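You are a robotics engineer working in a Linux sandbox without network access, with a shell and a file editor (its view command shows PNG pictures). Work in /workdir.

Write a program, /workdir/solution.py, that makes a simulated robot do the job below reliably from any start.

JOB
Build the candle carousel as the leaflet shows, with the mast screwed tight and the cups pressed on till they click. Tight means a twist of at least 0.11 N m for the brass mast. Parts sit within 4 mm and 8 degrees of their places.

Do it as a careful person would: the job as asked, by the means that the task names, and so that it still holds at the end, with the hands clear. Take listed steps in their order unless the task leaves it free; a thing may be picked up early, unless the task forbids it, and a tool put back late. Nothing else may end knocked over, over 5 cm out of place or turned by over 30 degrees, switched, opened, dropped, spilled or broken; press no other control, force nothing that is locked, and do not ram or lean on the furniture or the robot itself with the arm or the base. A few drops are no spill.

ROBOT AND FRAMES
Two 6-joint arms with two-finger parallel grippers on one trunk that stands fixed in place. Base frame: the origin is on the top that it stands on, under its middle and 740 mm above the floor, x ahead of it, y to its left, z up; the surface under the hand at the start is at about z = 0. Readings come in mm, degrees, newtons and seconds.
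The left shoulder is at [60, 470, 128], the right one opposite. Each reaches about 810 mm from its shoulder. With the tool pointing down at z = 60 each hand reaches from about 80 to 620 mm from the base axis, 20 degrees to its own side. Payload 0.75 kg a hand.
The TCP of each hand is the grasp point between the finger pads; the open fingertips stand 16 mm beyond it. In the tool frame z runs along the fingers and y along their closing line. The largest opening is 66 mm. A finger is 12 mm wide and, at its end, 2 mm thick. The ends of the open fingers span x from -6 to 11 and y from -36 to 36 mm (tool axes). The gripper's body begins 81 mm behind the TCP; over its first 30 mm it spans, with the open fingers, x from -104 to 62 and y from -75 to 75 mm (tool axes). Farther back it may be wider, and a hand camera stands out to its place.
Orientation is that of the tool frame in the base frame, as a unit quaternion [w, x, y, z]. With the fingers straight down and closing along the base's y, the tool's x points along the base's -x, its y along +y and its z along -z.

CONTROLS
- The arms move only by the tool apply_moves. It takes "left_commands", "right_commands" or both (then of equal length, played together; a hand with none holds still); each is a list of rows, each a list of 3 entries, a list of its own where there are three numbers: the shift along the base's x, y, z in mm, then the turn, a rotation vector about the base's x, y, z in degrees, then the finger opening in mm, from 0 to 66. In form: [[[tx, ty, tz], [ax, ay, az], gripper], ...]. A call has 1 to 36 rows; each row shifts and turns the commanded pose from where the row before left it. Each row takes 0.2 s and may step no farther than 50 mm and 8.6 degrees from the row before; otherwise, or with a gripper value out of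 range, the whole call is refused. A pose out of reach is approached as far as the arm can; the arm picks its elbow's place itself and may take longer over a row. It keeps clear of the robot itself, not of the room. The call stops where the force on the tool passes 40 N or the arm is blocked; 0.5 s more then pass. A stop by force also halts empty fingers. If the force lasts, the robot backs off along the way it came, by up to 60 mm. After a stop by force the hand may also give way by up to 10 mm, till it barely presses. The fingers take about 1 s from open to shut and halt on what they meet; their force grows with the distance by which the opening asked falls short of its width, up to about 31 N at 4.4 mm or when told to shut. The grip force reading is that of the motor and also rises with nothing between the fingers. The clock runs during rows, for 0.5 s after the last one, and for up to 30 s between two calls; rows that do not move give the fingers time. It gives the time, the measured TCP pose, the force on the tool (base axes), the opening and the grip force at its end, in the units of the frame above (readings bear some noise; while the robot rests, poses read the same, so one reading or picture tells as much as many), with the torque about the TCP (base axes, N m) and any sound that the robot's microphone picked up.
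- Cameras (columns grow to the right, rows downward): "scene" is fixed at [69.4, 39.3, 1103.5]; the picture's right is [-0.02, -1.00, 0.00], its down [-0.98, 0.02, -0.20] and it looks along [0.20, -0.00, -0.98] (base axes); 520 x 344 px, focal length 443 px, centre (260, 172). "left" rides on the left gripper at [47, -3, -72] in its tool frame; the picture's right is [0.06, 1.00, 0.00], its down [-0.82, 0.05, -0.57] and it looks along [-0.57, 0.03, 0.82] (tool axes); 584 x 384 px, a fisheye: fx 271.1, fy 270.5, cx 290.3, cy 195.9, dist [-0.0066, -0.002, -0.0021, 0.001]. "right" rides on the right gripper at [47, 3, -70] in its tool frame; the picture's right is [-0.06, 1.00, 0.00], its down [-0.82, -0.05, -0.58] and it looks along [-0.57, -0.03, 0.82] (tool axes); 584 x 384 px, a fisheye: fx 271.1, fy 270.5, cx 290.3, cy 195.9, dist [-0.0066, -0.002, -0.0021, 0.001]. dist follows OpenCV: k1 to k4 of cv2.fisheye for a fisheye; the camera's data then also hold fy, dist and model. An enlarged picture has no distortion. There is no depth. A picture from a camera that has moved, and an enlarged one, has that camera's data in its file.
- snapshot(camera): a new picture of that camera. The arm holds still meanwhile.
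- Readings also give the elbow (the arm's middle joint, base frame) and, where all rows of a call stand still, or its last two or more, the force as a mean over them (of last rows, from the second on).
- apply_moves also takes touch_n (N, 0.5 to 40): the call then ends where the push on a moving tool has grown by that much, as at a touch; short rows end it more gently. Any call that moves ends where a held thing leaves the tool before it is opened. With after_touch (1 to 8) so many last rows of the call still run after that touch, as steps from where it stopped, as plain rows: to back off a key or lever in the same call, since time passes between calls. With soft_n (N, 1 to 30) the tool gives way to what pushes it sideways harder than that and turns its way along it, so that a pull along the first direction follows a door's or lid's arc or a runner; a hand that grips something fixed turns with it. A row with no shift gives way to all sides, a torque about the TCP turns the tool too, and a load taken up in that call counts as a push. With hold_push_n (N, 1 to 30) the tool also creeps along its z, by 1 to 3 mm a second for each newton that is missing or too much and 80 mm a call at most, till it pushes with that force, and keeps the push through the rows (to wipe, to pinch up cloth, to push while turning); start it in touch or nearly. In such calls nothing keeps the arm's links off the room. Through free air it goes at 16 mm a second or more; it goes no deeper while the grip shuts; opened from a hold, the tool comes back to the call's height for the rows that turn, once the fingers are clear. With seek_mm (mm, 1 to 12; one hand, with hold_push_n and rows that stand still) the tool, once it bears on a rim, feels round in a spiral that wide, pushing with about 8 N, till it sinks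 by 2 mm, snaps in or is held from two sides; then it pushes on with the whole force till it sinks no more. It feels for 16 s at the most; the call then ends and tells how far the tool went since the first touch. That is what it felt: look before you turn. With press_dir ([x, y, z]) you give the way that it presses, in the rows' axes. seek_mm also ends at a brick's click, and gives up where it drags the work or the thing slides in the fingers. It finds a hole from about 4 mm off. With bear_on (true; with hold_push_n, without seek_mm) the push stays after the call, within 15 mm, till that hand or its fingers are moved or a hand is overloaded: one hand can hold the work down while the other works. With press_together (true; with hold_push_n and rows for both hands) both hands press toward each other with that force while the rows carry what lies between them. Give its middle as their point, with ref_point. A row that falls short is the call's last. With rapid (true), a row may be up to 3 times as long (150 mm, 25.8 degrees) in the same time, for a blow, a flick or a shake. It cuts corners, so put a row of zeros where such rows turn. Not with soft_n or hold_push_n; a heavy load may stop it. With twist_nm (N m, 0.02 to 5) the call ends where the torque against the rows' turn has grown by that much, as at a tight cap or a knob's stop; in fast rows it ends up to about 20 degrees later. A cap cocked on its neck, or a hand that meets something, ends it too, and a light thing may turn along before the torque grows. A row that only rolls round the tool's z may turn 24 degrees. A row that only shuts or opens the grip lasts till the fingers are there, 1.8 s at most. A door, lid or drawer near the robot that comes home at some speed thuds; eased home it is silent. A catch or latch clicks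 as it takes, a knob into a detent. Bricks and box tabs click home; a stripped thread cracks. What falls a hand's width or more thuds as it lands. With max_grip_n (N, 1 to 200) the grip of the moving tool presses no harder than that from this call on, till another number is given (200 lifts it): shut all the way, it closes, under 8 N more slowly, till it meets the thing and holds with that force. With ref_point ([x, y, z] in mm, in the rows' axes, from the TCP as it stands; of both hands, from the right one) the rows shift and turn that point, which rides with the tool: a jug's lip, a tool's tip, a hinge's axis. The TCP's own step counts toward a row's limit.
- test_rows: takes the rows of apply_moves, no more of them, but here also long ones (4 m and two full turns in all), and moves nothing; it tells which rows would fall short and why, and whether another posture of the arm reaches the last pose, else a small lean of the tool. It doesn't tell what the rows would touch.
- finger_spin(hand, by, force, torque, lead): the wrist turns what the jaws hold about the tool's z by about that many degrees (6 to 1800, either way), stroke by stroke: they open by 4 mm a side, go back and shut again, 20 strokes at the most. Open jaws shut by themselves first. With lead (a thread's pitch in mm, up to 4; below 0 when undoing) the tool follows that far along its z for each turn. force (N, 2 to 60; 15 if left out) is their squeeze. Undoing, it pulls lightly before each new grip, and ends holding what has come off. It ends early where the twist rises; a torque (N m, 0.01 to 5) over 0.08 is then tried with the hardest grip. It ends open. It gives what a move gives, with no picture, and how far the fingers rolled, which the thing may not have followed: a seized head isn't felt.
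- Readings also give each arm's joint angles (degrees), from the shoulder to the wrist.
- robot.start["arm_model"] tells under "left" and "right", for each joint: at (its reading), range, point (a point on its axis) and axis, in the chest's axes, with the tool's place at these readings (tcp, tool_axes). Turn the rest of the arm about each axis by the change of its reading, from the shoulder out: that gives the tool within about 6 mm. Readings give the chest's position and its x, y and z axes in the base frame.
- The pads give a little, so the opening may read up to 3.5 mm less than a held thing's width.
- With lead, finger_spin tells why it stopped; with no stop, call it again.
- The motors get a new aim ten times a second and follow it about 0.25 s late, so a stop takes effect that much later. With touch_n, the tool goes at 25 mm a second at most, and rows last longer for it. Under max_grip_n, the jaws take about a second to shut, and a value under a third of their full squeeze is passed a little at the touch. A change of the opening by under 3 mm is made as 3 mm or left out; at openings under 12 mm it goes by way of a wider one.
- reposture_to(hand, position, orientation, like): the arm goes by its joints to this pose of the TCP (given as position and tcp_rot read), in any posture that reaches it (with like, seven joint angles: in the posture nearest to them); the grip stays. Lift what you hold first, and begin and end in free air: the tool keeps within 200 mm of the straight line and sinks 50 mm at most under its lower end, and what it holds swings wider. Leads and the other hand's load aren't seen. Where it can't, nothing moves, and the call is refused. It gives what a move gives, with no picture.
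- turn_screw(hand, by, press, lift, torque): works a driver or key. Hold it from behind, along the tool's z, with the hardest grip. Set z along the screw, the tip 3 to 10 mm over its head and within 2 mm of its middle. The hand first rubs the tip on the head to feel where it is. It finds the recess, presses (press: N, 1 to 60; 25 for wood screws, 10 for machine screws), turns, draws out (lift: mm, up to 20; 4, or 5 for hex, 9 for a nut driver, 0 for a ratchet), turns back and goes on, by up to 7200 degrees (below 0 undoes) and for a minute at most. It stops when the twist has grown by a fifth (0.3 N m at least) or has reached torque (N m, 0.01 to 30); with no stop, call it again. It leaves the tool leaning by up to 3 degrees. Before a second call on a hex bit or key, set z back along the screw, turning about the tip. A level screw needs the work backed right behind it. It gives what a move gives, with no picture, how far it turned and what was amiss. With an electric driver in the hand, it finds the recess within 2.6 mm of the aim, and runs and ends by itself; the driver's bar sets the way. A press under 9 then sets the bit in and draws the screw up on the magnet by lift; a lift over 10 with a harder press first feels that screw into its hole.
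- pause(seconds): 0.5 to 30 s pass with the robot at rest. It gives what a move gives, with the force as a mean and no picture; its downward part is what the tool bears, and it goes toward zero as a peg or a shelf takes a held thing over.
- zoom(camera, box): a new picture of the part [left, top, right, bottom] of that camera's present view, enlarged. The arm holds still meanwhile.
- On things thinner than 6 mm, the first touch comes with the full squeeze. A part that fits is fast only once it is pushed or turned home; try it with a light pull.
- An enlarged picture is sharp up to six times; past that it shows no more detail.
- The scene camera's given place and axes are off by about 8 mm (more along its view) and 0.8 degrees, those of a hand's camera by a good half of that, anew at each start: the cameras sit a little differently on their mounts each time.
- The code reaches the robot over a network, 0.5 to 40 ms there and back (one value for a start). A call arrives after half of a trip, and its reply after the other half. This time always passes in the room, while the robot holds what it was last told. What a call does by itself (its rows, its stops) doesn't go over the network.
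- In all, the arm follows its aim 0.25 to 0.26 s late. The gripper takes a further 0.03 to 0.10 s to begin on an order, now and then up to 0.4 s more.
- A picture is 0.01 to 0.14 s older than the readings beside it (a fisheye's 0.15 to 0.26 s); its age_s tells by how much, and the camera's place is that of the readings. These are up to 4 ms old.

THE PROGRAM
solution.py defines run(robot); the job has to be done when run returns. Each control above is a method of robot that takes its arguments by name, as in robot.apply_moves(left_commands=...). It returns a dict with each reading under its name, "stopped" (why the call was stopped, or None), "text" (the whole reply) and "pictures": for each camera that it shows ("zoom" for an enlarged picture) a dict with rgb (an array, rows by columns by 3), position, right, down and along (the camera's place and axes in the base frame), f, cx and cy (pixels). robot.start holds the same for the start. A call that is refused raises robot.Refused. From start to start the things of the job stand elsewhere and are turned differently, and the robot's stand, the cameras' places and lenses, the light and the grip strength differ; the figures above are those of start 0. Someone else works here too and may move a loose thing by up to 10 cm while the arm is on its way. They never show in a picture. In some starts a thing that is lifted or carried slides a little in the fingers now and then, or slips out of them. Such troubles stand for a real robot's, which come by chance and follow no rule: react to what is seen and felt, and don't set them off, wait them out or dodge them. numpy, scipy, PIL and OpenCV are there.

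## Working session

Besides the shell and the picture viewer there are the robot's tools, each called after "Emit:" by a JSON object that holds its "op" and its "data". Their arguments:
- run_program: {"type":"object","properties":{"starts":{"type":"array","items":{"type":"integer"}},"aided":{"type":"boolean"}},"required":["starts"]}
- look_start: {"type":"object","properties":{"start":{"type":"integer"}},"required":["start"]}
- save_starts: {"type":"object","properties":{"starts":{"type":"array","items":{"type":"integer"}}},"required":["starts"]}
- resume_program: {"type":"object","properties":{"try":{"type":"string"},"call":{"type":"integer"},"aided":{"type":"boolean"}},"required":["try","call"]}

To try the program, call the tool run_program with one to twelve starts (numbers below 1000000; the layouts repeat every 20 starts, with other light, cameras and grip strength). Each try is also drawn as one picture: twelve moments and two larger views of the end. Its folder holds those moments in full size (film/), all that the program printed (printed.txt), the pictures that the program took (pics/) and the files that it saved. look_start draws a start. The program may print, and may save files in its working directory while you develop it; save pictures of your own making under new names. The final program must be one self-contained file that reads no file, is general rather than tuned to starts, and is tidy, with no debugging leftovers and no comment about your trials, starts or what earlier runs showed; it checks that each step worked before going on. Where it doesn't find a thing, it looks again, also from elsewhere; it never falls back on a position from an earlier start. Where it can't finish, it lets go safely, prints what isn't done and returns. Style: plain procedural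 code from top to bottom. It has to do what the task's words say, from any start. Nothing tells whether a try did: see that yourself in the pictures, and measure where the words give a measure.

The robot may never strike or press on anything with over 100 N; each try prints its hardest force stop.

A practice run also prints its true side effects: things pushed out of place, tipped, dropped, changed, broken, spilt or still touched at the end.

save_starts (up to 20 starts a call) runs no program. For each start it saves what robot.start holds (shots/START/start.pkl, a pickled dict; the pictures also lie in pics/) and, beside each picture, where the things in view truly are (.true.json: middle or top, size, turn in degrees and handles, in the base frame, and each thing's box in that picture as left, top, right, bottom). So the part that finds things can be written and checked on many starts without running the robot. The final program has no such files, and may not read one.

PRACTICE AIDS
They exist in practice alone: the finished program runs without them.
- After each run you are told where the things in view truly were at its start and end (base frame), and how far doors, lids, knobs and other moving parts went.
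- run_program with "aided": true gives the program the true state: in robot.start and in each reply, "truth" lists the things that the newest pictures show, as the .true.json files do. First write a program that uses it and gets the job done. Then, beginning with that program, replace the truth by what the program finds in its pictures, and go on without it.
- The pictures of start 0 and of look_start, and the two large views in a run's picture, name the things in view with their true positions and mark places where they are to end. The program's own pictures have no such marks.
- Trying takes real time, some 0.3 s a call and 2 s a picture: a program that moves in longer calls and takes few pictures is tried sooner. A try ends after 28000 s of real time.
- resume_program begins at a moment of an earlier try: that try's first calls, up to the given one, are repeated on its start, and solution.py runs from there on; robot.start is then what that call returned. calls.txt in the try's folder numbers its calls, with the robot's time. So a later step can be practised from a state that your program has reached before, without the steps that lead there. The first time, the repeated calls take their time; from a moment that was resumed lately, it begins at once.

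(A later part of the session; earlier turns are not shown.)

Emit:
{"op": "run_program", "data": {"starts": [0,1,2,3,4,6,7,8,9,10,11,14], "aided": true}}

```text
start 0: the program ran to its end; ended at 99 s after 82 calls; force stops 0; side effects: none; picture: runs/028_start0/film.png
truly, at the start (base frame, mm): chime candle middle [425.0, -190.0, 53.0], turned -90.0 degrees; chime candle middle [425.0, -240.0, 53.0], turned -90.0 degrees; chime candle middle [425.0, -290.0, 53.0], turned -90.0 degrees; brass fan wheel middle [425.0, 257.0, 29.0], turned -99.0 degrees; red star middle [265.0, 200.0, 43.0], turned -90.0 degrees; brass mast middle [295.0, 95.0, 84.0], turned -90.0 degrees; brass candle cup middle [293.0, -251.0, 24.0], turned 38.0 degrees; brass candle cup middle [169.0, -201.0, 19.0], turned 97.0 degrees; brass candle cup middle [355.0, -396.0, 24.0], turned 152.0 degrees; red iron base middle [355.0, -40.0, 21.0], turned -90.0 degrees
truly, at the end (base frame, mm): chime candle middle [425.0, -190.0, 53.0], turned -90.0 degrees; chime candle middle [425.0, -240.0, 53.0], turned -90.0 degrees; chime candle middle [425.0, -290.0, 53.0], turned -90.0 degrees; brass fan wheel middle [425.0, 257.0, 29.0], turned -99.0 degrees; red star middle [265.0, 200.0, 43.0], turned -90.0 degrees; brass mast middle [295.0, 95.0, 84.0], turned -90.0 degrees; brass candle cup middle [293.0, -251.0, 24.0], turned 38.0 degrees; brass candle cup middle [169.0, -201.0, 19.0], turned 97.0 degrees; brass candle cup middle [355.0, -396.0, 24.0], turned 152.0 degrees; red iron base middle [355.0, -40.0, 21.0], turned -90.0 degrees
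arm so far: 45 N', 'stops so far: 1']
right 5 30 sup 0.90 [0.46 1.73 0.61 0.18 0.42 0.2 ] rms 0.65
   [55 apply_moves] None ['hardest press of base, trunk or arm so far: 45 N', 'stops so far: 1']
   [56 apply_moves] None ['hardest press of base, trunk or arm so far: 45 N', 'stops so far: 1']
right 115 15 sup 0.85 [-1.59  0.08 -0.66  0.23 -0.29  0.13] rms 0.71
   [58 apply_moves] None ['hardest press of base, trunk or arm so far: 45 N', 'stops so far: 1']
   [59 apply_moves] None ['hardest press of base, trunk or arm so far: 45 N', 'stops so far: 1']
right 80 30 sup 0.90 [-0.68  0.31 -1.2  -0.18 -0.08 -0.03] rms 0.72
   [61 apply_moves] None ['hardest press of base, trunk or arm so far: 45 N', 'stops so far: 1']
   [62 apply_moves] None ['hardest press of base, trunk or arm so far: 45 N', 'stops so far: 1']
right 55 0 sup 0.81 [-0.05 -0.59  0.23 -0.17 -0.03  0.04] rms 0.71
skip 140 -10
   [64 apply_moves] None ['hardest press of base, trunk or arm so far: 45 N', 'stops so far: 1']
   [65 apply_moves] None ['hardest press of base, trunk or arm so far: 45 N', 'stops so far: 1']
   [67 apply_moves] None ['hardest press of base, trunk or arm so far: 45 N', 'stops so far: 1']
   [68 apply_moves] None ['hardest press of base, trunk or arm so far: 45 N', 'stops so far: 1']
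   [70 apply_moves] None ['hardest press of base, trunk or arm so far: 45 N', 'stops so far: 1']
   [71 apply_moves] None ['hardest press of base, trunk or arm so far: 45 N', 'stops so far: 1']
   [73 apply_moves] None ['hardest press of base, trunk or arm so far: 45 N', 'stops so far: 1']
   [74 apply_moves] None ['hardest press of base, trunk or arm so far: 45 N', 'stops so far: 1']
   [76 apply_moves] None ['hardest press of base, trunk or arm so far: 45 N', 'stops so far: 1']
   [77 apply_moves] None ['hardest press of base, trunk or arm so far: 45 N', 'stops so far: 1']
   [79 apply_moves] None ['hardest press of base, trunk or arm so far: 45 N', 'stops so far: 1']
   [80 apply_moves] None ['hardest press of base, trunk or arm so far: 45 N', 'stops so far: 1']
   [82 apply_moves] None ['hardest press of base, trunk or arm so far: 45 N', 'stops so far: 1']
[356.08 -38.3    7.03   0.     0.     0.24] [355. -40.   9.]
[ 0.25  0.62 -0.32  0.84  1.52 -0.65 -0.11 -0.13] [-0.97 -1.96 -6.36 -0.38  0.43 -0.01] [ 0.02  0.02  0.03 -0.3   0.4   0.  ]
[-0.52  0.27 -0.01  0.95  0.09 -1.37 -0.04  0.05] [  4.78  -3.91 -10.54   0.29   0.71  -0.01] [ 0.09 -0.01 -0.25  0.35  0.67 -0.1 ]
real time 83 calls 82

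start 1: the program ran to its end; ended at 100 s after 82 calls; force stops 0; side effects: none; picture: runs/028_start1/film.png
truly, at the start (base frame, mm): chime candle middle [425.0, -190.0, 53.0], turned -90.0 degrees; chime candle middle [425.0, -240.0, 53.0], turned -90.0 degrees; chime candle middle [425.0, -290.0, 53.0], turned -90.0 degrees; brass fan wheel middle [387.0, 122.0, 29.0], turned -92.0 degrees; red star middle [265.0, 200.0, 43.0], turned -90.0 degrees; brass mast middle [295.0, 95.0, 84.0], turned -90.0 degrees; brass candle cup middle [244.0, -123.0, 24.0], turned -6.0 degrees; brass candle cup middle [429.0, -357.0, 24.0], turned 177.0 degrees; brass candle cup middle [286.0, -256.0, 24.0], turned 59.0 degrees; red iron base middle [355.0, -40.0, 21.0], turned -90.0 degrees; green work board middle [445.0, -40.0, 18.0], turned -90.0 degrees; leaflet middle [599.0, -40.0, 142.0], turned -90.0 degrees
truly, at the end (base frame, mm): chime candle middle [425.0, -190.0, 53.0], turned -90.0 degrees; chime candle middle [425.0, -240.0, 53.0], turned -90.0 degrees; chime candle middle [425.0, -290.0, 53.0], turned -90.0 degrees; brass fan wheel middle [387.0, 122.0, 29.0], turned -92.0 degrees; red star middle [265.0, 200.0, 43.0], turned -90.0 degrees; brass mast middle [295.0, 95.0, 84.0], turned -90.0 degrees; brass candle cup middle [244.0, -123.0, 24.0], turned -6.0 degrees; brass candle cup middle [429.0, -357.0, 24.0], turned 177.0 degrees; brass candle cup middle [286.0, -256.0, 24.0], turned 59.0 degrees; red iron base middle [355.0, -40.0, 21.0], turned -90.0 degrees
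topped in row 5 (left hand): the arm was blocked (upper arm on something outside); the commanded pose is now the measured one']
   [31 apply_moves] None ['the left upper arm leant on something, up to 7 N', 'stops so far: 1']
   [33 apply_moves] None ['stops so far: 1']
   [34 apply_moves] None ['stops so far: 1']
   [36 apply_moves] None ['stops so far: 1']
   [37 apply_moves] None ['stops so far: 1']
   [39 apply_moves] None ['stops so far: 1']
   [40 apply_moves] None ['stops so far: 1']
   [42 apply_moves] None ['stops so far: 1']
   [44 apply_moves] None ['stops so far: 1']
right True [ 42.76  -0.77 -74.24]
   [46 apply_moves] None ['stops so far: 1']
   [47 apply_moves] None ['stops so far: 1']
right 55 15 sup 0.74 [ 3.71 -3.57 -0.7  -0.24  0.38 -3.8 ] rms 0.48
   [49 apply_moves] None ['stops so far: 1']
   [50 apply_moves] None ['stops so far: 1']
right -10 10 sup 0.80 [ 0.08 -2.48 -0.24 -0.54  0.01  0.23] rms 0.50
   [52 apply_moves] None ['stops so far: 1']
   [53 apply_moves] None ['stops so far: 1']
right 5 30 sup 0.87 [ 0.75 -1.1  -0.91 -0.19  0.05  0.05] rms 0.52
   [55 apply_moves] None ['stops so far: 1']
   [56 apply_moves] None ['stops so far: 1']
right 115 15 sup 0.82 [-0.76 -0.53  0.27 -0.16 -0.07  0.13] rms 0.53
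   [58 apply_moves] None ['stops so far: 1']
   [59 apply_moves] None ['stops so far: 1']
right 80 30 sup 0.88 [ 1.11  0.76  0.8  -0.07 -0.07 -0.14] rms 0.57
   [61 apply_moves] None ['stops so far: 1']
   [62 apply_moves] None ['stops so far: 1']
right 55 0 sup 0.77 [-0.15 -0.24  0.26 -0.13 -0.42 -0.08] rms 0.60
skip 140 -10
   [64 apply_moves] None ['stops so far: 1']
   [65 apply_moves] None ['stops so far: 1']
   [67 apply_moves] None ['stops so far: 1']
   [68 apply_moves] None ['stops so far: 1']
   [70 apply_moves] None ['stops so far: 1']
   [71 apply_moves] None ['stops so far: 1']
   [73 apply_moves] None ['stops so far: 1']
   [74 apply_moves] None ['stops so far: 1']
   [76 apply_moves] None ['stops so far: 1']
   [77 apply_moves] None ['stops so far: 1']
   [79 apply_moves] None ['stops so far: 1']
   [80 apply_moves] None ['stops so far: 1']
   [82 apply_moves] None ['stops so far: 1']
[356.94 -38.56   7.62   0.     0.    -0.14] [355. -40.   9.]
[ 0.26  0.23  0.03  0.27  0.08  1.78 -0.    0.06] [-1.44  6.6   2.04 -0.37  0.12  0.01] [ 0.   -0.   -0.03 -0.4   0.12  0.11]
[-0.27  0.12  0.23  0.49 -0.75 -4.04 -0.19 -0.  ] [-5.82 -4.1  -2.84 -0.34  0.35 -0.04] [ 0.02 -0.02 -0.16 -0.31  0.31 -0.11]
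real time 84 calls 82

start 2: the program ran to its end; ended at 102 s after 85 calls; force stops 0; side effects: none; picture: runs/028_start2/film.png
truly, at the start (base frame, mm): chime candle middle [425.0, -90.0, 53.0], turned -90.0 degrees; chime candle middle [425.0, -140.0, 53.0], turned -90.0 degrees; chime candle middle [425.0, -190.0, 53.0], turned -90.0 degrees; brass fan wheel middle [430.0, 372.0, 29.0], turned 83.0 degrees; red star middle [265.0, 300.0, 43.0], turned -90.0 degrees; brass mast middle [295.0, 195.0, 84.0], turned -90.0 degrees; brass candle cup middle [383.0, 188.0, 24.0], turned 155.0 degrees; brass candle cup middle [195.0, 40.0, 24.0], turned -4.0 degrees; brass candle cup middle [234.0, -254.0, 24.0], turned 171.0 degrees; red iron base middle [355.0, 60.0, 21.0], turned -90.0 degrees; green work board middle [445.0, 60.0, 18.0], turned -90.0 degrees; leaflet middle [599.0, 60.0, 142.0], turned -90.0 degrees
truly, at the end (base frame, mm): chime candle middle [425.0, -90.0, 53.0], turned -90.0 degrees; chime candle middle [425.0, -140.0, 53.0], turned -90.0 degrees; chime candle middle [425.0, -190.0, 53.0], turned -90.0 degrees; brass fan wheel middle [430.0, 372.0, 29.0], turned 83.0 degrees; red star middle [265.0, 300.0, 43.0], turned -90.0 degrees; brass mast middle [295.0, 195.0, 84.0], turned -90.0 degrees; brass candle cup middle [383.0, 188.0, 24.0], turned 155.0 degrees; brass candle cup middle [195.0, 40.0, 24.0], turned -4.0 degrees; brass candle cup middle [234.0, -254.0, 24.0], turned 171.0 degrees; red iron base middle [355.0, 60.0, 21.0], turned -90.0 degrees
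left True [ 45.9   -0.07 -77.52]
left 55 15 sup 0.80 [ 7.07 -0.16 -0.06  0.16 -1.28  0.44] rms 0.26
left -10 10 sup 0.77 [ 0.05  0.61  1.14  0.18 -0.91  0.34] rms 0.32
left 5 30 sup 0.89 [-0.62  0.77 -0.78  0.64  0.17  0.05] rms 0.38
left 115 15 sup 0.88 [ 0.28 -0.7  -0.73  0.11 -0.22  0.2 ] rms 0.42
left 80 30 sup 0.84 [-0.13 -0.79 -0.32  0.01 -0.05  0.12] rms 0.45
left 55 0 sup 0.73 [-0.78  0.04  0.33  0.31  0.07  0.24] rms 0.54
left 140 -10 sup 0.88 [-0.44  0.73 -0.62  0.22 -0.39  0.04] rms 0.60
right True [ 50.41   1.5  -75.42]
right 55 15 sup 0.83 [ 8.2   1.26  3.07 -0.14  0.2  -1.6 ] rms 0.59
skip -10 10
right 5 30 sup 0.90 [ 2.02  1.13  2.82 -0.07 -0.17  0.04] rms 0.62
right 115 15 sup 0.88 [-1.46 -1.3  -1.84  0.34  0.07 -0.06] rms 0.65
right 80 30 sup 0.93 [ 0.07  0.05 -1.3  -0.1  -0.16  0.03] rms 0.65
skip 55 0
skip 140 -10
[357.21  60.89   8.     0.     0.     0.33] [355.  60.   9.]
[ 0.99 -0.06 -0.13 -1.6   0.4   1.47 -0.03  0.2 ] [-1.59  2.18 -6.36  0.13  0.26  0.02] [ 0.05  0.01 -0.13  0.14  0.22  0.  ]
[-0.47 -0.14  0.2   1.07 -0.89 -2.81  0.13  0.23] [ 2.09 -2.08 -3.9   0.23  0.19 -0.02] [ 0.03 -0.01 -0.04  0.27  0.18 -0.14]
real time 85 calls 85

start 3: the program ran to its end; ended at 100 s after 85 calls; force stops 0; side effects: none; picture: runs/028_start3/film.png
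truly, at the start (base frame, mm): chime candle middle [425.0, -140.0, 53.0], turned -90.0 degrees; chime candle middle [425.0, -190.0, 53.0], turned -90.0 degrees; chime candle middle [425.0, -240.0, 53.0], turned -90.0 degrees; brass fan wheel middle [430.0, 313.0, 29.0], turned -178.0 degrees; red star middle [265.0, 250.0, 43.0], turned -90.0 degrees; brass mast middle [295.0, 145.0, 84.0], turned -90.0 degrees; brass candle cup middle [452.0, -295.0, 24.0], turned -97.0 degrees; brass candle cup middle [238.0, 45.0, 24.0], turned 73.0 degrees; brass candle cup middle [350.0, -107.0, 24.0], turned 164.0 degrees; red iron base middle [355.0, 10.0, 21.0], turned -90.0 degrees; green work board middle [445.0, 10.0, 18.0], turned -90.0 degrees; leaflet middle [599.0, 10.0, 142.0], turned -90.0 degrees
truly, at the end (base frame, mm): chime candle middle [425.0, -140.0, 53.0], turned -90.0 degrees; chime candle middle [425.0, -190.0, 53.0], turned -90.0 degrees; chime candle middle [425.0, -240.0, 53.0], turned -90.0 degrees; brass fan wheel middle [430.0, 313.0, 29.0], turned -178.0 degrees; red star middle [265.0, 250.0, 43.0], turned -90.0 degrees; brass mast middle [295.0, 145.0, 84.0], turned -90.0 degrees; brass candle cup middle [452.0, -295.0, 24.0], turned -97.0 degrees; brass candle cup middle [238.0, 45.0, 24.0], turned 73.0 degrees; brass candle cup middle [350.0, -107.0, 24.0], turned 164.0 degrees
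left True [ 43.35  -3.58 -71.94]
left 55 15 sup 0.85 [ 8.1  -4.52  1.32  1.27 -3.68 -4.01] rms 0.27
left -10 10 sup 0.85 [-0.96  0.64 -2.65  0.38  0.98 -0.37] rms 0.30
left 5 30 sup 0.90 [-0.62  0.36 -1.31  0.31  0.19  0.02] rms 0.33
left 115 15 sup 0.92 [-0.03 -0.59  0.11  0.24 -0.11  0.06] rms 0.36
left 80 30 sup 0.91 [-0.57 -0.6  -0.35  0.14 -0.09 -0.12] rms 0.39
left 55 0 sup 0.92 [ 0.11 -0.32  0.2   0.22 -0.1   0.05] rms 0.41
skip 140 -10
right True [ 44.69   5.51 -67.87]
right 55 15 sup 0.85 [24.07  1.55  1.27 -1.66 -2.76 -1.02] rms 0.49
skip -10 10
right 5 30 sup 0.90 [ 2.62 -3.63 -0.15 -0.89  0.11 -0.42] rms 0.55
right 115 15 sup 0.89 [-0.52  1.09  1.02  0.3  -0.29 -0.17] rms 0.57
right 80 30 sup 0.93 [-1.13  0.06 -0.91 -0.11 -0.33 -0.01] rms 0.61
right 55 0 sup 0.89 [ 0.09 -0.05  0.12 -0.18  0.04  0.08] rms 0.60
skip 140 -10
[357.07  11.47   8.67   0.     0.     0.35] [355.  10.   9.]
[ 1.64 -0.31  0.02 -2.76  1.25 -2.85  0.07 -0.05] [-4.63 -0.04 -0.87  0.46 -0.14 -0.06] [ 0.06  0.04  0.01  0.33 -0.14  0.1 ]
[-1.61 -0.36  0.28  3.96 -0.48 -3.69  0.1   0.11] [-2.57  3.79  3.48 -0.32  0.35 -0.02] [ 0.05 -0.04 -0.15 -0.16  0.3  -0.19]
real time 82 calls 85

start 4: the program ran to its end; ended at 101 s after 85 calls; force stops 0; side effects: none; picture: runs/028_start4/film.png
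truly, at the start (base frame, mm): chime candle middle [425.0, -90.0, 53.0], turned -90.0 degrees; chime candle middle [425.0, -140.0, 53.0], turned -90.0 degrees; chime candle middle [425.0, -190.0, 53.0], turned -90.0 degrees; brass fan wheel middle [435.0, 368.0, 29.0], turned 34.0 degrees; red star middle [265.0, 300.0, 43.0], turned -90.0 degrees; brass mast middle [295.0, 195.0, 84.0], turned -90.0 degrees; brass candle cup middle [209.0, 265.0, 24.0], turned -52.0 degrees; brass candle cup middle [223.0, -32.0, 24.0], turned -132.0 degrees; brass candle cup middle [298.0, -260.0, 24.0], turned -164.0 degrees; red iron base middle [355.0, 60.0, 21.0], turned -90.0 degrees; green work board middle [445.0, 60.0, 18.0], turned -90.0 degrees; leaflet middle [599.0, 60.0, 142.0], turned -90.0 degrees
truly, at the end (base frame, mm): chime candle middle [425.0, -90.0, 53.0], turned -90.0 degrees; chime candle middle [425.0, -140.0, 53.0], turned -90.0 degrees; chime candle middle [425.0, -190.0, 53.0], turned -90.0 degrees; brass fan wheel middle [435.0, 368.0, 29.0], turned 34.0 degrees; red star middle [265.0, 300.0, 43.0], turned -90.0 degrees; brass mast middle [295.0, 195.0, 84.0], turned -90.0 degrees; brass candle cup middle [209.0, 265.0, 24.0], turned -52.0 degrees; brass candle cup middle [223.0, -32.0, 24.0], turned -132.0 degrees; brass candle cup middle [298.0, -260.0, 24.0], turned -164.0 degrees; red iron base middle [355.0, 60.0, 21.0], turned -90.0 degrees; soap bar middle [310.0, -685.0, 9.0], turned -2.0 degrees
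left True [ 46.94  -0.95 -80.33]
left 55 15 sup 0.81 [ -1.36 -19.54  10.22  -3.62  -0.85   0.56] rms 0.40
left -10 10 sup 0.82 [ 0.07  0.84 -0.39  0.07  0.12 -0.1 ] rms 0.38
left 5 30 sup 0.91 [-0.32 -1.37  0.74 -0.04  0.13 -0.32] rms 0.46
left 115 15 sup 0.91 [-0.84 -0.55 -0.84 -0.13  0.04  0.1 ] rms 0.50
left 80 30 sup 0.89 [ 0.35  0.16 -1.54  0.06 -0.17  0.12] rms 0.55
left 55 0 sup 0.84 [-0.1  -0.19  0.18  0.05  0.16 -0.08] rms 0.54
left 140 -10 sup 0.86 [ 0.22 -0.07  0.62 -0.01  0.02 -0.06] rms 0.53
right True [ 52.6    8.31 -77.19]
right 55 15 sup 0.86 [ 4.5   8.56  3.91  0.97 -0.75  2.85] rms 0.58
skip -10 10
right 5 30 sup 0.90 [-1.89 -2.78 -2.49 -0.34  0.79 -0.02] rms 0.60
   [61 apply_moves] None ['right hand out of reach, approached as far as the arm can: row 16 (row 16: the arm is stretched; short by 8.0 mm and 4.0 degrees)']
right 115 15 sup 0.90 [ 0.21  0.68 -0.61 -0.09 -0.05 -0.05] rms 0.59
right 80 30 sup 0.94 [-0.14  0.13  1.    0.01 -0.26  0.09] rms 0.59
skip 55 0
skip 140 -10
[350.23  64.3    8.03   0.     0.     0.57] [355.  60.   9.]
[ 0.41  0.42 -0.02  1.21  3.12  0.09 -0.02 -0.11] [-0.18  2.35 -9.21  0.05  0.1  -0.03] [ 0.05 -0.02  0.01 -0.05  0.07  0.17]
[ 0.5   0.7  -0.31 -0.93  1.27  3.16 -0.12 -0.15] [ 6.36  5.44 -6.08 -0.64 -0.02  0.07] [ 0.01  0.01 -0.01 -0.46 -0.01 -0.15]
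real time 81 calls 85

start 6: the program ran to its end; ended at 100 s after 85 calls; force stops 0; side effects: none; picture: runs/028_start6/film.png
truly, at the start (base frame, mm): chime candle middle [425.0, -140.0, 53.0], turned -90.0 degrees; chime candle middle [425.0, -190.0, 53.0], turned -90.0 degrees; chime candle middle [425.0, -240.0, 53.0], turned -90.0 degrees; brass fan wheel middle [410.0, 292.0, 29.0], turned -76.0 degrees; red star middle [265.0, 250.0, 43.0], turned -90.0 degrees; brass mast middle [295.0, 145.0, 84.0], turned -90.0 degrees; brass candle cup middle [433.0, 131.0, 24.0], turned -127.0 degrees; brass candle cup middle [340.0, -193.0, 24.0], turned 28.0 degrees; brass candle cup middle [267.0, -175.0, 24.0], turned 135.0 degrees; red iron base middle [355.0, 10.0, 21.0], turned -90.0 degrees; green work board middle [445.0, 10.0, 18.0], turned -90.0 degrees; leaflet middle [599.0, 10.0, 142.0], turned -90.0 degrees
truly, at the end (base frame, mm): chime candle middle [425.0, -140.0, 53.0], turned -90.0 degrees; chime candle middle [425.0, -190.0, 53.0], turned -90.0 degrees; chime candle middle [425.0, -240.0, 53.0], turned -90.0 degrees; brass fan wheel middle [410.0, 292.0, 29.0], turned -76.0 degrees; red star middle [265.0, 250.0, 43.0], turned -90.0 degrees; brass mast middle [295.0, 145.0, 84.0], turned -90.0 degrees; brass candle cup middle [433.0, 131.0, 24.0], turned -127.0 degrees; brass candle cup middle [340.0, -193.0, 24.0], turned 28.0 degrees; brass candle cup middle [267.0, -175.0, 24.0], turned 135.0 degrees
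tilt: [12.2, 51.2]']
   [40 apply_moves] None ['head pan, tilt: [12.2, 51.2]']
   [42 apply_moves] None ['head pan, tilt: [12.2, 51.2]']
   [43 apply_moves] None ['head pan, tilt: [12.2, 51.2]']
   [45 apply_moves] None ['head pan, tilt: [12.2, 51.2]']
   [46 apply_moves] None ['head pan, tilt: [12.2, 51.2]']
   [48 apply_moves] None ['head pan, tilt: [12.2, 51.2]']
   [50 apply_moves] None ['head pan, tilt: [12.2, 51.2]']
right True [ 49.47  -0.06 -72.9 ]
   [52 apply_moves] None ['head pan, tilt: [12.2, 51.2]']
   [53 apply_moves] None ['head pan, tilt: [12.2, 51.2]']
right 55 15 sup 0.87 [-13.77   3.47   7.73   0.18  -0.03   2.83] rms 0.98
skip -10 10
   [55 apply_moves] None ['head pan, tilt: [12.2, 51.2]']
   [56 apply_moves] None ['head pan, tilt: [12.2, 51.2]']
right 5 30 sup 0.91 [-2.85  0.41 -3.03 -0.64  0.37  0.32] rms 0.97
   [58 apply_moves] None ['head pan, tilt: [12.2, 51.2]']
   [59 apply_moves] None ['head pan, tilt: [12.2, 51.2]']
right 115 15 sup 0.88 [-0.31 -0.28  0.03 -0.07  0.33 -0.16] rms 0.96
   [61 apply_moves] None ['head pan, tilt: [12.2, 51.2]']
   [62 apply_moves] None ['head pan, tilt: [12.2, 51.2]']
right 80 30 sup 0.92 [ 0.67  0.04  1.25  0.09  0.25 -0.1 ] rms 0.97
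   [64 apply_moves] None ['head pan, tilt: [12.2, 51.2]']
   [65 apply_moves] None ['head pan, tilt: [12.2, 51.2]']
right 55 0 sup 0.92 [ 0.8   1.22  0.94 -0.26 -0.06  0.02] rms 0.98
skip 140 -10
   [67 apply_moves] None ['head pan, tilt: [12.2, 51.2]']
   [68 apply_moves] None ['head pan, tilt: [12.2, 51.2]']
   [70 apply_moves] None ['head pan, tilt: [12.2, 51.2]']
   [71 apply_moves] None ['head pan, tilt: [12.2, 51.2]']
   [73 apply_moves] None ['head pan, tilt: [12.2, 51.2]']
   [74 apply_moves] None ['head pan, tilt: [12.2, 51.2]']
   [76 apply_moves] None ['head pan, tilt: [12.2, 51.2]']
   [77 apply_moves] None ['head pan, tilt: [12.2, 51.2]']
   [79 apply_moves] None ['head pan, tilt: [12.2, 51.2]']
   [80 apply_moves] None ['head pan, tilt: [12.2, 51.2]']
   [82 apply_moves] None ['head pan, tilt: [12.2, 51.2]']
   [83 apply_moves] None ['head pan, tilt: [12.2, 51.2]']
   [85 apply_moves] None ['head pan, tilt: [12.2, 51.2]']
[356.56   9.33   6.09   0.     0.    -0.41] [355.  10.   9.]
[-0.7   0.48 -0.36  2.67  0.42  1.17 -0.25  0.26] [-4.6   1.15 -3.9   0.06  0.57  0.03] [ 0.1  -0.03 -1.16  0.    0.53 -0.06]
[ 0.    0.67  0.36 -1.19  0.08  3.65 -0.2  -0.31] [ 2.8  -4.   -1.29 -0.06 -0.11  0.04] [ 0.01 -0.    0.22 -0.12 -0.14  0.06]
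real time 81 calls 85

start 7: the program ran to its end; ended at 100 s after 85 calls; force stops 0; side effects: none; picture: runs/028_start7/film.png
truly, at the start (base frame, mm): chime candle middle [425.0, -140.0, 53.0], turned -90.0 degrees; chime candle middle [425.0, -190.0, 53.0], turned -90.0 degrees; chime candle middle [425.0, -240.0, 53.0], turned -90.0 degrees; brass fan wheel middle [419.0, 341.0, 29.0], turned 121.0 degrees; red star middle [265.0, 250.0, 43.0], turned -90.0 degrees; brass mast middle [295.0, 145.0, 84.0], turned -90.0 degrees; brass candle cup middle [169.0, -230.0, 15.0], turned -19.0 degrees; brass candle cup middle [219.0, -132.0, 24.0], turned -142.0 degrees; brass candle cup middle [287.0, -100.0, 24.0], turned -175.0 degrees; red iron base middle [355.0, 10.0, 21.0], turned -90.0 degrees; green work board middle [445.0, 10.0, 18.0], turned -90.0 degrees; leaflet middle [599.0, 10.0, 142.0], turned -90.0 degrees
truly, at the end (base frame, mm): chime candle middle [425.0, -140.0, 53.0], turned -90.0 degrees; chime candle middle [425.0, -190.0, 53.0], turned -90.0 degrees; chime candle middle [425.0, -240.0, 53.0], turned -90.0 degrees; brass fan wheel middle [419.0, 341.0, 29.0], turned 121.0 degrees; red star middle [265.0, 250.0, 43.0], turned -90.0 degrees; brass mast middle [295.0, 145.0, 84.0], turned -90.0 degrees; brass candle cup middle [169.0, -230.0, 15.0], turned -19.0 degrees; brass candle cup middle [219.0, -132.0, 24.0], turned -142.0 degrees; brass candle cup middle [287.0, -100.0, 24.0], turned -175.0 degrees
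left True [ 44.84  -3.06 -66.48]
left 55 15 sup 0.84 [ 0.88 21.46 -7.99  3.19  1.37 -2.07] rms 0.26
left -10 10 sup 0.83 [ 1.17  1.76  1.11  0.33  0.6  -0.06] rms 0.32
left 5 30 sup 0.90 [ 0.01 -1.   -0.04  0.04  0.19 -0.32] rms 0.42
left 115 15 sup 0.90 [-0.18 -1.28 -0.38 -0.17 -0.07  0.18] rms 0.45
left 80 30 sup 0.92 [-0.05  0.24 -0.89  0.11 -0.06  0.02] rms 0.45
left 55 0 sup 0.80 [ 0.09  0.01  0.14  0.09  0.04 -0.06] rms 0.44
skip 140 -10
right True [ 40.75   1.94 -70.14]
right 55 15 sup 0.84 [-29.61  12.45   4.72   3.89   3.83  -2.07] rms 0.51
skip -10 10
right 5 30 sup 0.89 [ 0.04 -0.8   0.95  0.26 -0.05 -0.02] rms 0.51
right 115 15 sup 0.87 [-1.17 -1.27 -2.08  0.12  0.21  0.22] rms 0.55
right 80 30 sup 0.94 [ 0.73 -0.73 -1.26  0.06  0.26 -0.1 ] rms 0.59
right 55 0 sup 0.86 [ 0.83  0.12  0.08 -0.18 -0.1   0.3 ] rms 0.62
skip 140 -10
[359.84   3.21   9.23   0.     0.    -1.11] [355.  10.   9.]
[-1.3   0.5  -0.73  0.14 -3.34 -2.34  0.01 -0.01] [-3.11 -0.83  4.66  0.01  0.18 -0.02] [ 0.04 -0.03 -0.07  0.02  0.13 -0.08]
[ 0.66  0.39 -0.08 -4.92  1.03 -0.14  0.02 -0.01] [-8.09 -0.34  1.4   0.05  0.22  0.01] [ 0.02  0.01  0.07  0.17  0.2  -0.1 ]
real time 83 calls 85

start 8: the program ran to its end; ended at 100 s after 85 calls; force stops 0; side effects: none; picture: runs/028_start8/film.png
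truly, at the start (base frame, mm): chime candle middle [425.0, -90.0, 53.0], turned -90.0 degrees; chime candle middle [425.0, -140.0, 53.0], turned -90.0 degrees; chime candle middle [425.0, -190.0, 53.0], turned -90.0 degrees; brass fan wheel middle [173.0, 312.0, 23.0], turned 78.0 degrees; red star middle [265.0, 300.0, 43.0], turned -90.0 degrees; brass mast middle [295.0, 195.0, 84.0], turned -90.0 degrees; brass candle cup middle [360.0, -131.0, 24.0], turned 127.0 degrees; brass candle cup middle [176.0, 18.0, 20.0], turned 94.0 degrees; brass candle cup middle [318.0, -249.0, 24.0], turned -116.0 degrees; red iron base middle [355.0, 60.0, 21.0], turned -90.0 degrees; green work board middle [445.0, 60.0, 18.0], turned -90.0 degrees; leaflet middle [599.0, 60.0, 142.0], turned -90.0 degrees
truly, at the end (base frame, mm): chime candle middle [425.0, -90.0, 53.0], turned -90.0 degrees; chime candle middle [425.0, -140.0, 53.0], turned -90.0 degrees; chime candle middle [425.0, -190.0, 53.0], turned -90.0 degrees; brass fan wheel middle [173.0, 312.0, 23.0], turned 78.0 degrees; red star middle [265.0, 300.0, 43.0], turned -90.0 degrees; brass mast middle [295.0, 195.0, 84.0], turned -90.0 degrees; brass candle cup middle [360.0, -131.0, 24.0], turned 127.0 degrees; brass candle cup middle [176.0, 18.0, 20.0], turned 94.0 degrees; brass candle cup middle [318.0, -249.0, 24.0], turned -116.0 degrees; red iron base middle [355.0, 60.0, 21.0], turned -90.0 degrees
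left True [ 49.79  -0.17 -77.69]
left 55 15 sup 0.87 [15.76  7.41 -3.24  4.58 -5.21 -6.52] rms 0.46
left -10 10 sup 0.87 [-1.03  3.09 -3.14  0.59  1.1  -0.23] rms 0.45
left 5 30 sup 0.91 [-0.57  0.26 -1.28  0.34  0.07 -0.09] rms 0.46
left 115 15 sup 0.93 [-0.13 -0.18  0.28  0.26 -0.26 -0.07] rms 0.49
left 80 30 sup 0.89 [ 0.05 -0.32 -0.27  0.26 -0.01 -0.05] rms 0.50
left 55 0 sup 0.89 [-0.07 -0.03  0.17  0.33 -0.07  0.02] rms 0.51
left 140 -10 sup 0.95 [ 0.21  0.72 -0.36  0.33 -0.38 -0.16] rms 0.59
right True [ 46.08   2.31 -70.69]
right 55 15 sup 0.84 [15.78 30.07  4.86  1.5  -2.37  0.63] rms 0.60
skip -10 10
right 5 30 sup 0.91 [ 2.66 -1.23 -3.59 -1.33  0.35 -0.07] rms 0.80
   [61 apply_moves] None ['right hand out of reach, approached as far as the arm can: row 16 (row 16: the arm is stretched; short by 8.0 mm and 4.0 degrees)']
right 115 15 sup 0.89 [ 2.33  5.35  6.02  0.21 -0.47 -0.23] rms 0.90
right 80 30 sup 0.92 [-1.26 -0.35  1.89 -0.21 -0.86 -0.09] rms 0.96
skip 55 0
skip 140 -10
[358.7   57.62  10.13   0.     0.    -0.09] [355.  60.   9.]
[ 2.22 -0.71 -0.   -5.71 -0.35 -4.08  0.09  0.18] [ 2.45  3.61 -6.69  0.19 -0.01 -0.07] [ 0.07  0.08 -0.31  0.11 -0.04  0.12]
[-1.84  0.35 -0.25  1.53  3.1  -2.39 -0.11 -0.56] [-1.04  0.38  0.8  -0.33  0.01 -0.01] [ 0.03 -0.05 -0.05 -0.3   0.   -0.14]
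real time 81 calls 85

start 9: the program ran to its end; ended at 103 s after 88 calls; force stops 0; side effects: none; picture: runs/028_start9/film.png
truly, at the start (base frame, mm): chime candle middle [375.0, -140.0, 53.0], turned -90.0 degrees; chime candle middle [375.0, -190.0, 53.0], turned -90.0 degrees; chime candle middle [375.0, -240.0, 53.0], turned -90.0 degrees; brass fan wheel middle [357.0, 294.0, 29.0], turned -20.0 degrees; red star middle [215.0, 250.0, 43.0], turned -90.0 degrees; brass mast middle [245.0, 145.0, 84.0], turned -90.0 degrees; brass candle cup middle [328.0, -216.0, 24.0], turned 93.0 degrees; brass candle cup middle [199.0, -276.0, 24.0], turned -7.0 degrees; brass candle cup middle [286.0, -101.0, 24.0], turned 7.0 degrees; red iron base middle [305.0, 10.0, 21.0], turned -90.0 degrees; green work board middle [395.0, 10.0, 18.0], turned -90.0 degrees; leaflet middle [549.0, 10.0, 142.0], turned -90.0 degrees
truly, at the end (base frame, mm): chime candle middle [375.0, -140.0, 53.0], turned -90.0 degrees; chime candle middle [375.0, -190.0, 53.0], turned -90.0 degrees; chime candle middle [375.0, -240.0, 53.0], turned -90.0 degrees; brass fan wheel middle [357.0, 294.0, 29.0], turned -20.0 degrees; red star middle [215.0, 250.0, 43.0], turned -90.0 degrees; brass mast middle [245.0, 145.0, 84.0], turned -90.0 degrees; brass candle cup middle [328.0, -216.0, 24.0], turned 93.0 degrees; brass candle cup middle [199.0, -276.0, 24.0], turned -7.0 degrees; brass candle cup middle [286.0, -101.0, 24.0], turned 7.0 degrees
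left True [ 39.88  -3.05 -65.6 ]
left 55 15 sup 0.88 [-0.29 -4.3   3.43 -1.11  0.18  1.8 ] rms 0.38
left -10 10 sup 0.90 [-3.85  0.92 -0.52  0.01  0.48 -0.02] rms 0.43
left 5 30 sup 0.92 [-0.68 -0.4   0.56 -0.03  0.13 -0.07] rms 0.44
left 115 15 sup 0.91 [-0.62 -0.98 -0.61 -0.02  0.13  0.17] rms 0.47
left 80 30 sup 0.92 [ 0.05  0.   -1.17 -0.03 -0.03  0.12] rms 0.48
left 55 0 sup 0.90 [ 0.74  0.31 -0.1   0.23 -0.08  0.03] rms 0.52
skip 140 -10
right True [ 40.66   1.76 -64.59]
right 55 15 sup 0.87 [13.35 -4.7  -1.14 -3.09 -3.87  6.13] rms 0.60
right -10 10 sup 0.85 [ 0.69 -0.49 -1.11 -0.35  0.31  0.25] rms 0.61
right 5 30 sup 0.90 [-0.46 -0.15 -1.45 -0.38  0.13 -0.11] rms 0.62
right 115 15 sup 0.88 [ 0.17 -0.24  0.76 -0.1  -0.26 -0.01] rms 0.63
right 80 30 sup 0.93 [-0.36  0.38  0.21 -0.05 -0.22 -0.02] rms 0.63
right 55 0 sup 0.91 [ 0.32  0.24  0.41 -0.27 -0.25  0.  ] rms 0.64
skip 140 -10
[307.05  14.21   9.79   0.     0.     0.28] [305.  10.   9.]
[ 0.62 -0.41  0.22  0.41  0.79  1.94  0.21  0.05] [-8.28  0.03  5.34  0.65 -0.11 -0.01] [ 0.06  0.02 -0.11  0.35 -0.08  0.25]
[-0.82 -0.21  0.02  3.29 -0.79  5.06 -0.01 -0.08] [-7.24 -0.15  7.14 -0.13  0.09  0.06] [ 0.03 -0.04 -0.02 -0.15  0.08 -0.  ]
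real time 86 calls 88

start 10: the program ran to its end; ended at 101 s after 85 calls; force stops 0; side effects: none; picture: runs/028_start10/film.png
truly, at the start (base frame, mm): chime candle middle [425.0, -90.0, 53.0], turned -90.0 degrees; chime candle middle [425.0, -140.0, 53.0], turned -90.0 degrees; chime candle middle [425.0, -190.0, 53.0], turned -90.0 degrees; brass fan wheel middle [460.0, 363.0, 29.0], turned 94.0 degrees; red star middle [265.0, 300.0, 43.0], turned -90.0 degrees; brass mast middle [295.0, 195.0, 84.0], turned -90.0 degrees; brass candle cup middle [220.0, 30.0, 24.0], turned 176.0 degrees; brass candle cup middle [466.0, -29.0, 24.0], turned 172.0 degrees; brass candle cup middle [203.0, -271.0, 24.0], turned -127.0 degrees; red iron base middle [355.0, 60.0, 21.0], turned -90.0 degrees; green work board middle [445.0, 60.0, 18.0], turned -90.0 degrees; leaflet middle [599.0, 60.0, 142.0], turned -90.0 degrees
truly, at the end (base frame, mm): chime candle middle [425.0, -90.0, 53.0], turned -90.0 degrees; chime candle middle [425.0, -140.0, 53.0], turned -90.0 degrees; chime candle middle [425.0, -190.0, 53.0], turned -90.0 degrees; brass fan wheel middle [460.0, 363.0, 29.0], turned 94.0 degrees; red star middle [265.0, 300.0, 43.0], turned -90.0 degrees; brass mast middle [295.0, 195.0, 84.0], turned -90.0 degrees; brass candle cup middle [220.0, 30.0, 24.0], turned 176.0 degrees; brass candle cup middle [466.0, -29.0, 24.0], turned 172.0 degrees; brass candle cup middle [203.0, -271.0, 24.0], turned -127.0 degrees; red iron base middle [355.0, 60.0, 21.0], turned -90.0 degrees; soap bar middle [310.0, -685.0, 9.0], turned -2.0 degrees
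left True [ 47.83  -2.52 -78.98]
left 55 15 sup 0.84 [ 0.09  0.   -1.64  0.89 -0.65 -2.19] rms 0.31
left -10 10 sup 0.84 [-0.02 -0.3  -1.88 -0.3   0.65 -0.25] rms 0.35
left 5 30 sup 0.91 [ 0.36  0.6  -0.21  0.16  0.03  0.01] rms 0.35
left 115 15 sup 0.92 [ 0.32 -0.32 -0.1   0.12 -0.17  0.1 ] rms 0.36
left 80 30 sup 0.84 [ 0.72 -0.5   0.66 -0.01 -0.01 -0.01] rms 0.39
left 55 0 sup 0.86 [ 0.07 -0.13  0.17  0.29 -0.06 -0.01] rms 0.41
left 140 -10 sup 0.94 [ 0.11  0.41  0.09  0.08 -0.43  0.02] rms 0.46
right True [ 42.36   4.19 -70.92]
right 55 15 sup 0.81 [ 0.68  3.43  0.78  0.48  0.26 -1.22] rms 0.46
skip -10 10
right 5 30 sup 0.91 [ 1.23 -0.62 -0.26 -0.34  0.14  0.15] rms 0.48
right 115 15 sup 0.86 [-0.79  0.09  0.45  0.05  0.02  0.01] rms 0.48
right 80 30 sup 0.92 [ 0.05  0.19  0.92 -0.01 -0.12  0.01] rms 0.47
skip 55 0
skip 140 -10
[356.98  59.94   8.56   0.     0.     0.02] [355.  60.   9.]
[ 0.33  0.15 -0.09 -0.44  0.04 -2.02 -0.12 -0.02] [ 0.59 -0.54 -8.16  0.07 -0.22 -0.05] [ 0.04  0.04 -0.16  0.01 -0.25  0.1 ]
[-0.11  0.25 -0.13 -0.27  0.23 -1.35 -0.07 -0.08] [-5.8   0.35  0.7  -0.02  0.15 -0.01] [ 0.04 -0.02 -0.05 -0.03  0.16 -0.07]
real time 81 calls 85

start 11: the program ran to its end; ended at 100 s after 85 calls; force stops 0; side effects: none; picture: runs/028_start11/film.png
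truly, at the start (base frame, mm): chime candle middle [425.0, -140.0, 53.0], turned -90.0 degrees; chime candle middle [425.0, -190.0, 53.0], turned -90.0 degrees; chime candle middle [425.0, -240.0, 53.0], turned -90.0 degrees; brass fan wheel middle [180.0, 143.0, 29.0], turned -173.0 degrees; red star middle [265.0, 250.0, 43.0], turned -90.0 degrees; brass mast middle [295.0, 145.0, 84.0], turned -90.0 degrees; brass candle cup middle [303.0, -340.0, 24.0], turned 24.0 degrees; brass candle cup middle [226.0, -341.0, 24.0], turned 161.0 degrees; brass candle cup middle [170.0, 12.0, 19.0], turned -92.0 degrees; red iron base middle [355.0, 10.0, 21.0], turned -90.0 degrees; green work board middle [445.0, 10.0, 18.0], turned -90.0 degrees; leaflet middle [599.0, 10.0, 142.0], turned -90.0 degrees
truly, at the end (base frame, mm): chime candle middle [425.0, -140.0, 53.0], turned -90.0 degrees; chime candle middle [425.0, -190.0, 53.0], turned -90.0 degrees; chime candle middle [425.0, -240.0, 53.0], turned -90.0 degrees; brass fan wheel middle [180.0, 143.0, 29.0], turned -173.0 degrees; red star middle [265.0, 250.0, 43.0], turned -90.0 degrees; brass mast middle [295.0, 145.0, 84.0], turned -90.0 degrees; brass candle cup middle [303.0, -340.0, 24.0], turned 24.0 degrees; brass candle cup middle [226.0, -341.0, 24.0], turned 161.0 degrees; brass candle cup middle [170.0, 12.0, 19.0], turned -92.0 degrees
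left True [ 48.9    0.81 -70.61]
left 55 15 sup 0.86 [-3.44 -5.64  2.38 -1.39  0.98  1.39] rms 0.20
left -10 10 sup 0.86 [ 0.26 -0.93  0.08 -0.37 -0.15 -0.1 ] rms 0.22
left 5 30 sup 0.90 [-0.04 -1.01  0.83 -0.15 -0.1  -0.1 ] rms 0.26
left 115 15 sup 0.92 [ 0.2  -1.09 -0.02 -0.22 -0.14  0.03] rms 0.30
left 80 30 sup 0.90 [ 0.25 -0.63  0.13 -0.07 -0.15 -0.09] rms 0.33
left 55 0 sup 0.91 [-0.01  0.39  0.39  0.33  0.05 -0.12] rms 0.39
skip 140 -10
right True [ 47.55   5.71 -74.69]
right 55 15 sup 0.87 [ 0.03 -3.33 -2.01 -0.66 -0.12 -1.12] rms 0.39
skip -10 10
right 5 30 sup 0.91 [-0.42 -1.03 -1.9  -0.17  0.28 -0.28] rms 0.40
right 115 15 sup 0.88 [ 0.03  0.03  0.92  0.06 -0.27 -0.03] rms 0.41
right 80 30 sup 0.93 [-0.14  0.4   0.83  0.02 -0.1   0.13] rms 0.42
right 55 0 sup 0.91 [-0.3   0.14  0.2  -0.1  -0.06 -0.07] rms 0.42
skip 140 -10
[354.15  11.52   8.73   0.     0.     0.09] [355.  10.   9.]
[-0.16  0.15  0.03  1.13  0.75  0.97 -0.03  0.04] [ 1.75  4.35  0.41 -0.09 -0.16  0.01] [ 0.02  0.01 -0.04 -0.05 -0.15  0.06]
[-0.21 -0.23  0.47  0.51 -0.58 -0.97 -0.1   0.06] [ 1.03  3.42 -3.11 -0.12 -0.07  0.  ] [-0.   -0.02 -0.09 -0.08 -0.1  -0.12]
real time 85 calls 85

start 14: the program ran to its end; ended at 100 s after 85 calls; force stops 0; side effects: none; picture: runs/028_start14/film.png
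truly, at the start (base frame, mm): chime candle middle [425.0, -90.0, 53.0], turned -90.0 degrees; chime candle middle [425.0, -140.0, 53.0], turned -90.0 degrees; chime candle middle [425.0, -190.0, 53.0], turned -90.0 degrees; brass fan wheel middle [458.0, 361.0, 29.0], turned -165.0 degrees; red star middle [265.0, 300.0, 43.0], turned -90.0 degrees; brass mast middle [295.0, 195.0, 84.0], turned -90.0 degrees; brass candle cup middle [323.0, -288.0, 24.0], turned -144.0 degrees; brass candle cup middle [382.0, -99.0, 24.0], turned -106.0 degrees; brass candle cup middle [170.0, -78.0, 19.0], turned -42.0 degrees; red iron base middle [355.0, 60.0, 21.0], turned -90.0 degrees; green work board middle [445.0, 60.0, 18.0], turned -90.0 degrees; leaflet middle [599.0, 60.0, 142.0], turned -90.0 degrees
truly, at the end (base frame, mm): chime candle middle [425.0, -90.0, 53.0], turned -90.0 degrees; chime candle middle [425.0, -140.0, 53.0], turned -90.0 degrees; chime candle middle [425.0, -190.0, 53.0], turned -90.0 degrees; brass fan wheel middle [458.0, 361.0, 29.0], turned -165.0 degrees; red star middle [265.0, 300.0, 43.0], turned -90.0 degrees; brass mast middle [295.0, 195.0, 84.0], turned -90.0 degrees; brass candle cup middle [323.0, -288.0, 24.0], turned -144.0 degrees; brass candle cup middle [382.0, -99.0, 24.0], turned -106.0 degrees; brass candle cup middle [170.0, -78.0, 19.0], turned -42.0 degrees; red iron base middle [355.0, 60.0, 21.0], turned -90.0 degrees
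left True [ 47.93  -0.46 -75.91]
left 55 15 sup 0.87 [ 5.7  -1.42  2.34 -0.35 -0.75  1.93] rms 0.20
left -10 10 sup 0.85 [-1.19  0.15  1.37 -0.34 -0.45  0.24] rms 0.23
left 5 30 sup 0.92 [-0.73 -1.59  0.71 -0.27  0.11 -0.31] rms 0.36
left 115 15 sup 0.92 [-0.48 -1.55 -0.76 -0.16 -0.06  0.19] rms 0.44
left 80 30 sup 0.88 [ 0.33 -0.08 -0.75  0.09 -0.08  0.1 ] rms 0.46
left 55 0 sup 0.92 [-0.01 -0.05  0.01  0.1   0.2  -0.  ] rms 0.45
left 140 -10 sup 0.96 [-0.8  -0.19 -0.36 -0.19  0.03 -0.05] rms 0.47
right True [ 44.81   5.53 -68.17]
right 55 15 sup 0.84 [12.21  0.54  0.11 -1.26 -1.44  0.09] rms 0.48
skip -10 10
right 5 30 sup 0.90 [ 0.11 -1.21 -2.12 -0.56  0.47  0.05] rms 0.50
right 115 15 sup 0.88 [-1.14 -1.43 -0.06 -0.31 -0.18 -0.05] rms 0.54
right 80 30 sup 0.93 [-0.58 -1.34 -1.75 -0.33 -0.16 -0.14] rms 0.58
skip 55 0
skip 140 -10
[356.47  61.47   8.31   0.     0.     0.07] [355.  60.   9.]
[ 0.93 -0.06  0.06 -1.19  0.63  2.82  0.09  0.04] [ 1.    1.91 -4.72  0.17  0.08  0.01] [ 0.11  0.02 -0.12  0.04  0.03  0.23]
[-0.67 -0.41  0.09  2.02 -0.47 -0.92  0.11  0.16] [-2.56  1.5   3.14 -0.1  -0.07  0.  ] [ 0.09 -0.03 -0.07 -0.01 -0.08 -0.13]
real time 82 calls 85
```

```bash
cd /workdir; for s in 0 1; do grep -n -B3 -A1 -E "blocked|leant" runs/028_start$s/printed.txt | cut -c1-330 | head -20; done; grep -l -E "blocked|leant" runs/028*/printed.txt; sed -n 28,34p runs/028_start0/calls.txt | cut -c1-200; cat runs/028_start6/printed.txt | head -3 | cut -c1-300
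```

```text
6-left 80 30 sup 0.87 [ 0.22 -0.41  0.68  0.01  0.04 -0.07] rms 0.38
7-skip 55 0
8-skip 140 -10
9:   [30 apply_moves] stopped in row 5 (left hand): the arm was blocked (upper arm on something outside); the commanded pose is now the measured one ['the left upper arm leant on something, up to 45 N', 'hardest press of base, trunk or arm so far: 45 N', 'stops so far: 1', 'stopped in row 5 (left hand): the arm was blocked (uppe
10:   [31 apply_moves] None ['the left upper arm leant on something, up to 6 N', 'hardest press of base, trunk or arm so far: 45 N', 'stops so far: 1']
11-   [33 apply_moves] None ['hardest press of base, trunk or arm so far: 45 N', 'stops so far: 1']
6-left 80 30 sup 0.87 [-1.14 -0.43 -1.67  0.1  -0.01 -0.18] rms 0.42
7-skip 55 0
8-skip 140 -10
9:   [30 apply_moves] stopped in row 5 (left hand): the arm was blocked (upper arm on something outside); the commanded pose is now the measured one ['the left upper arm leant on something, up to 31 N', 'stops so far: 1', 'stopped in row 5 (left hand): the arm was blocked (upper arm on something outside); the commanded pose is n
10:   [31 apply_moves] None ['the left upper arm leant on something, up to 7 N', 'stops so far: 1']
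11-   [33 apply_moves] None ['stops so far: 1']
runs/028_start0/printed.txt
runs/028_start1/printed.txt
28 34.4 s apply_moves
29 34.5 s snapshot
30 36.5 s apply_moves
31 37.2 s apply_moves
32 37.3 s snapshot
33 39.7 s apply_moves
34 40.5 s apply_moves
   [1 apply_moves] None ['head pan, tilt: [12.2, 51.2]']
   [2 apply_moves] None ['head pan, tilt: [12.2, 51.2]']
   [3 apply_moves] None ['head pan, tilt: [12.2, 51.2]']
```

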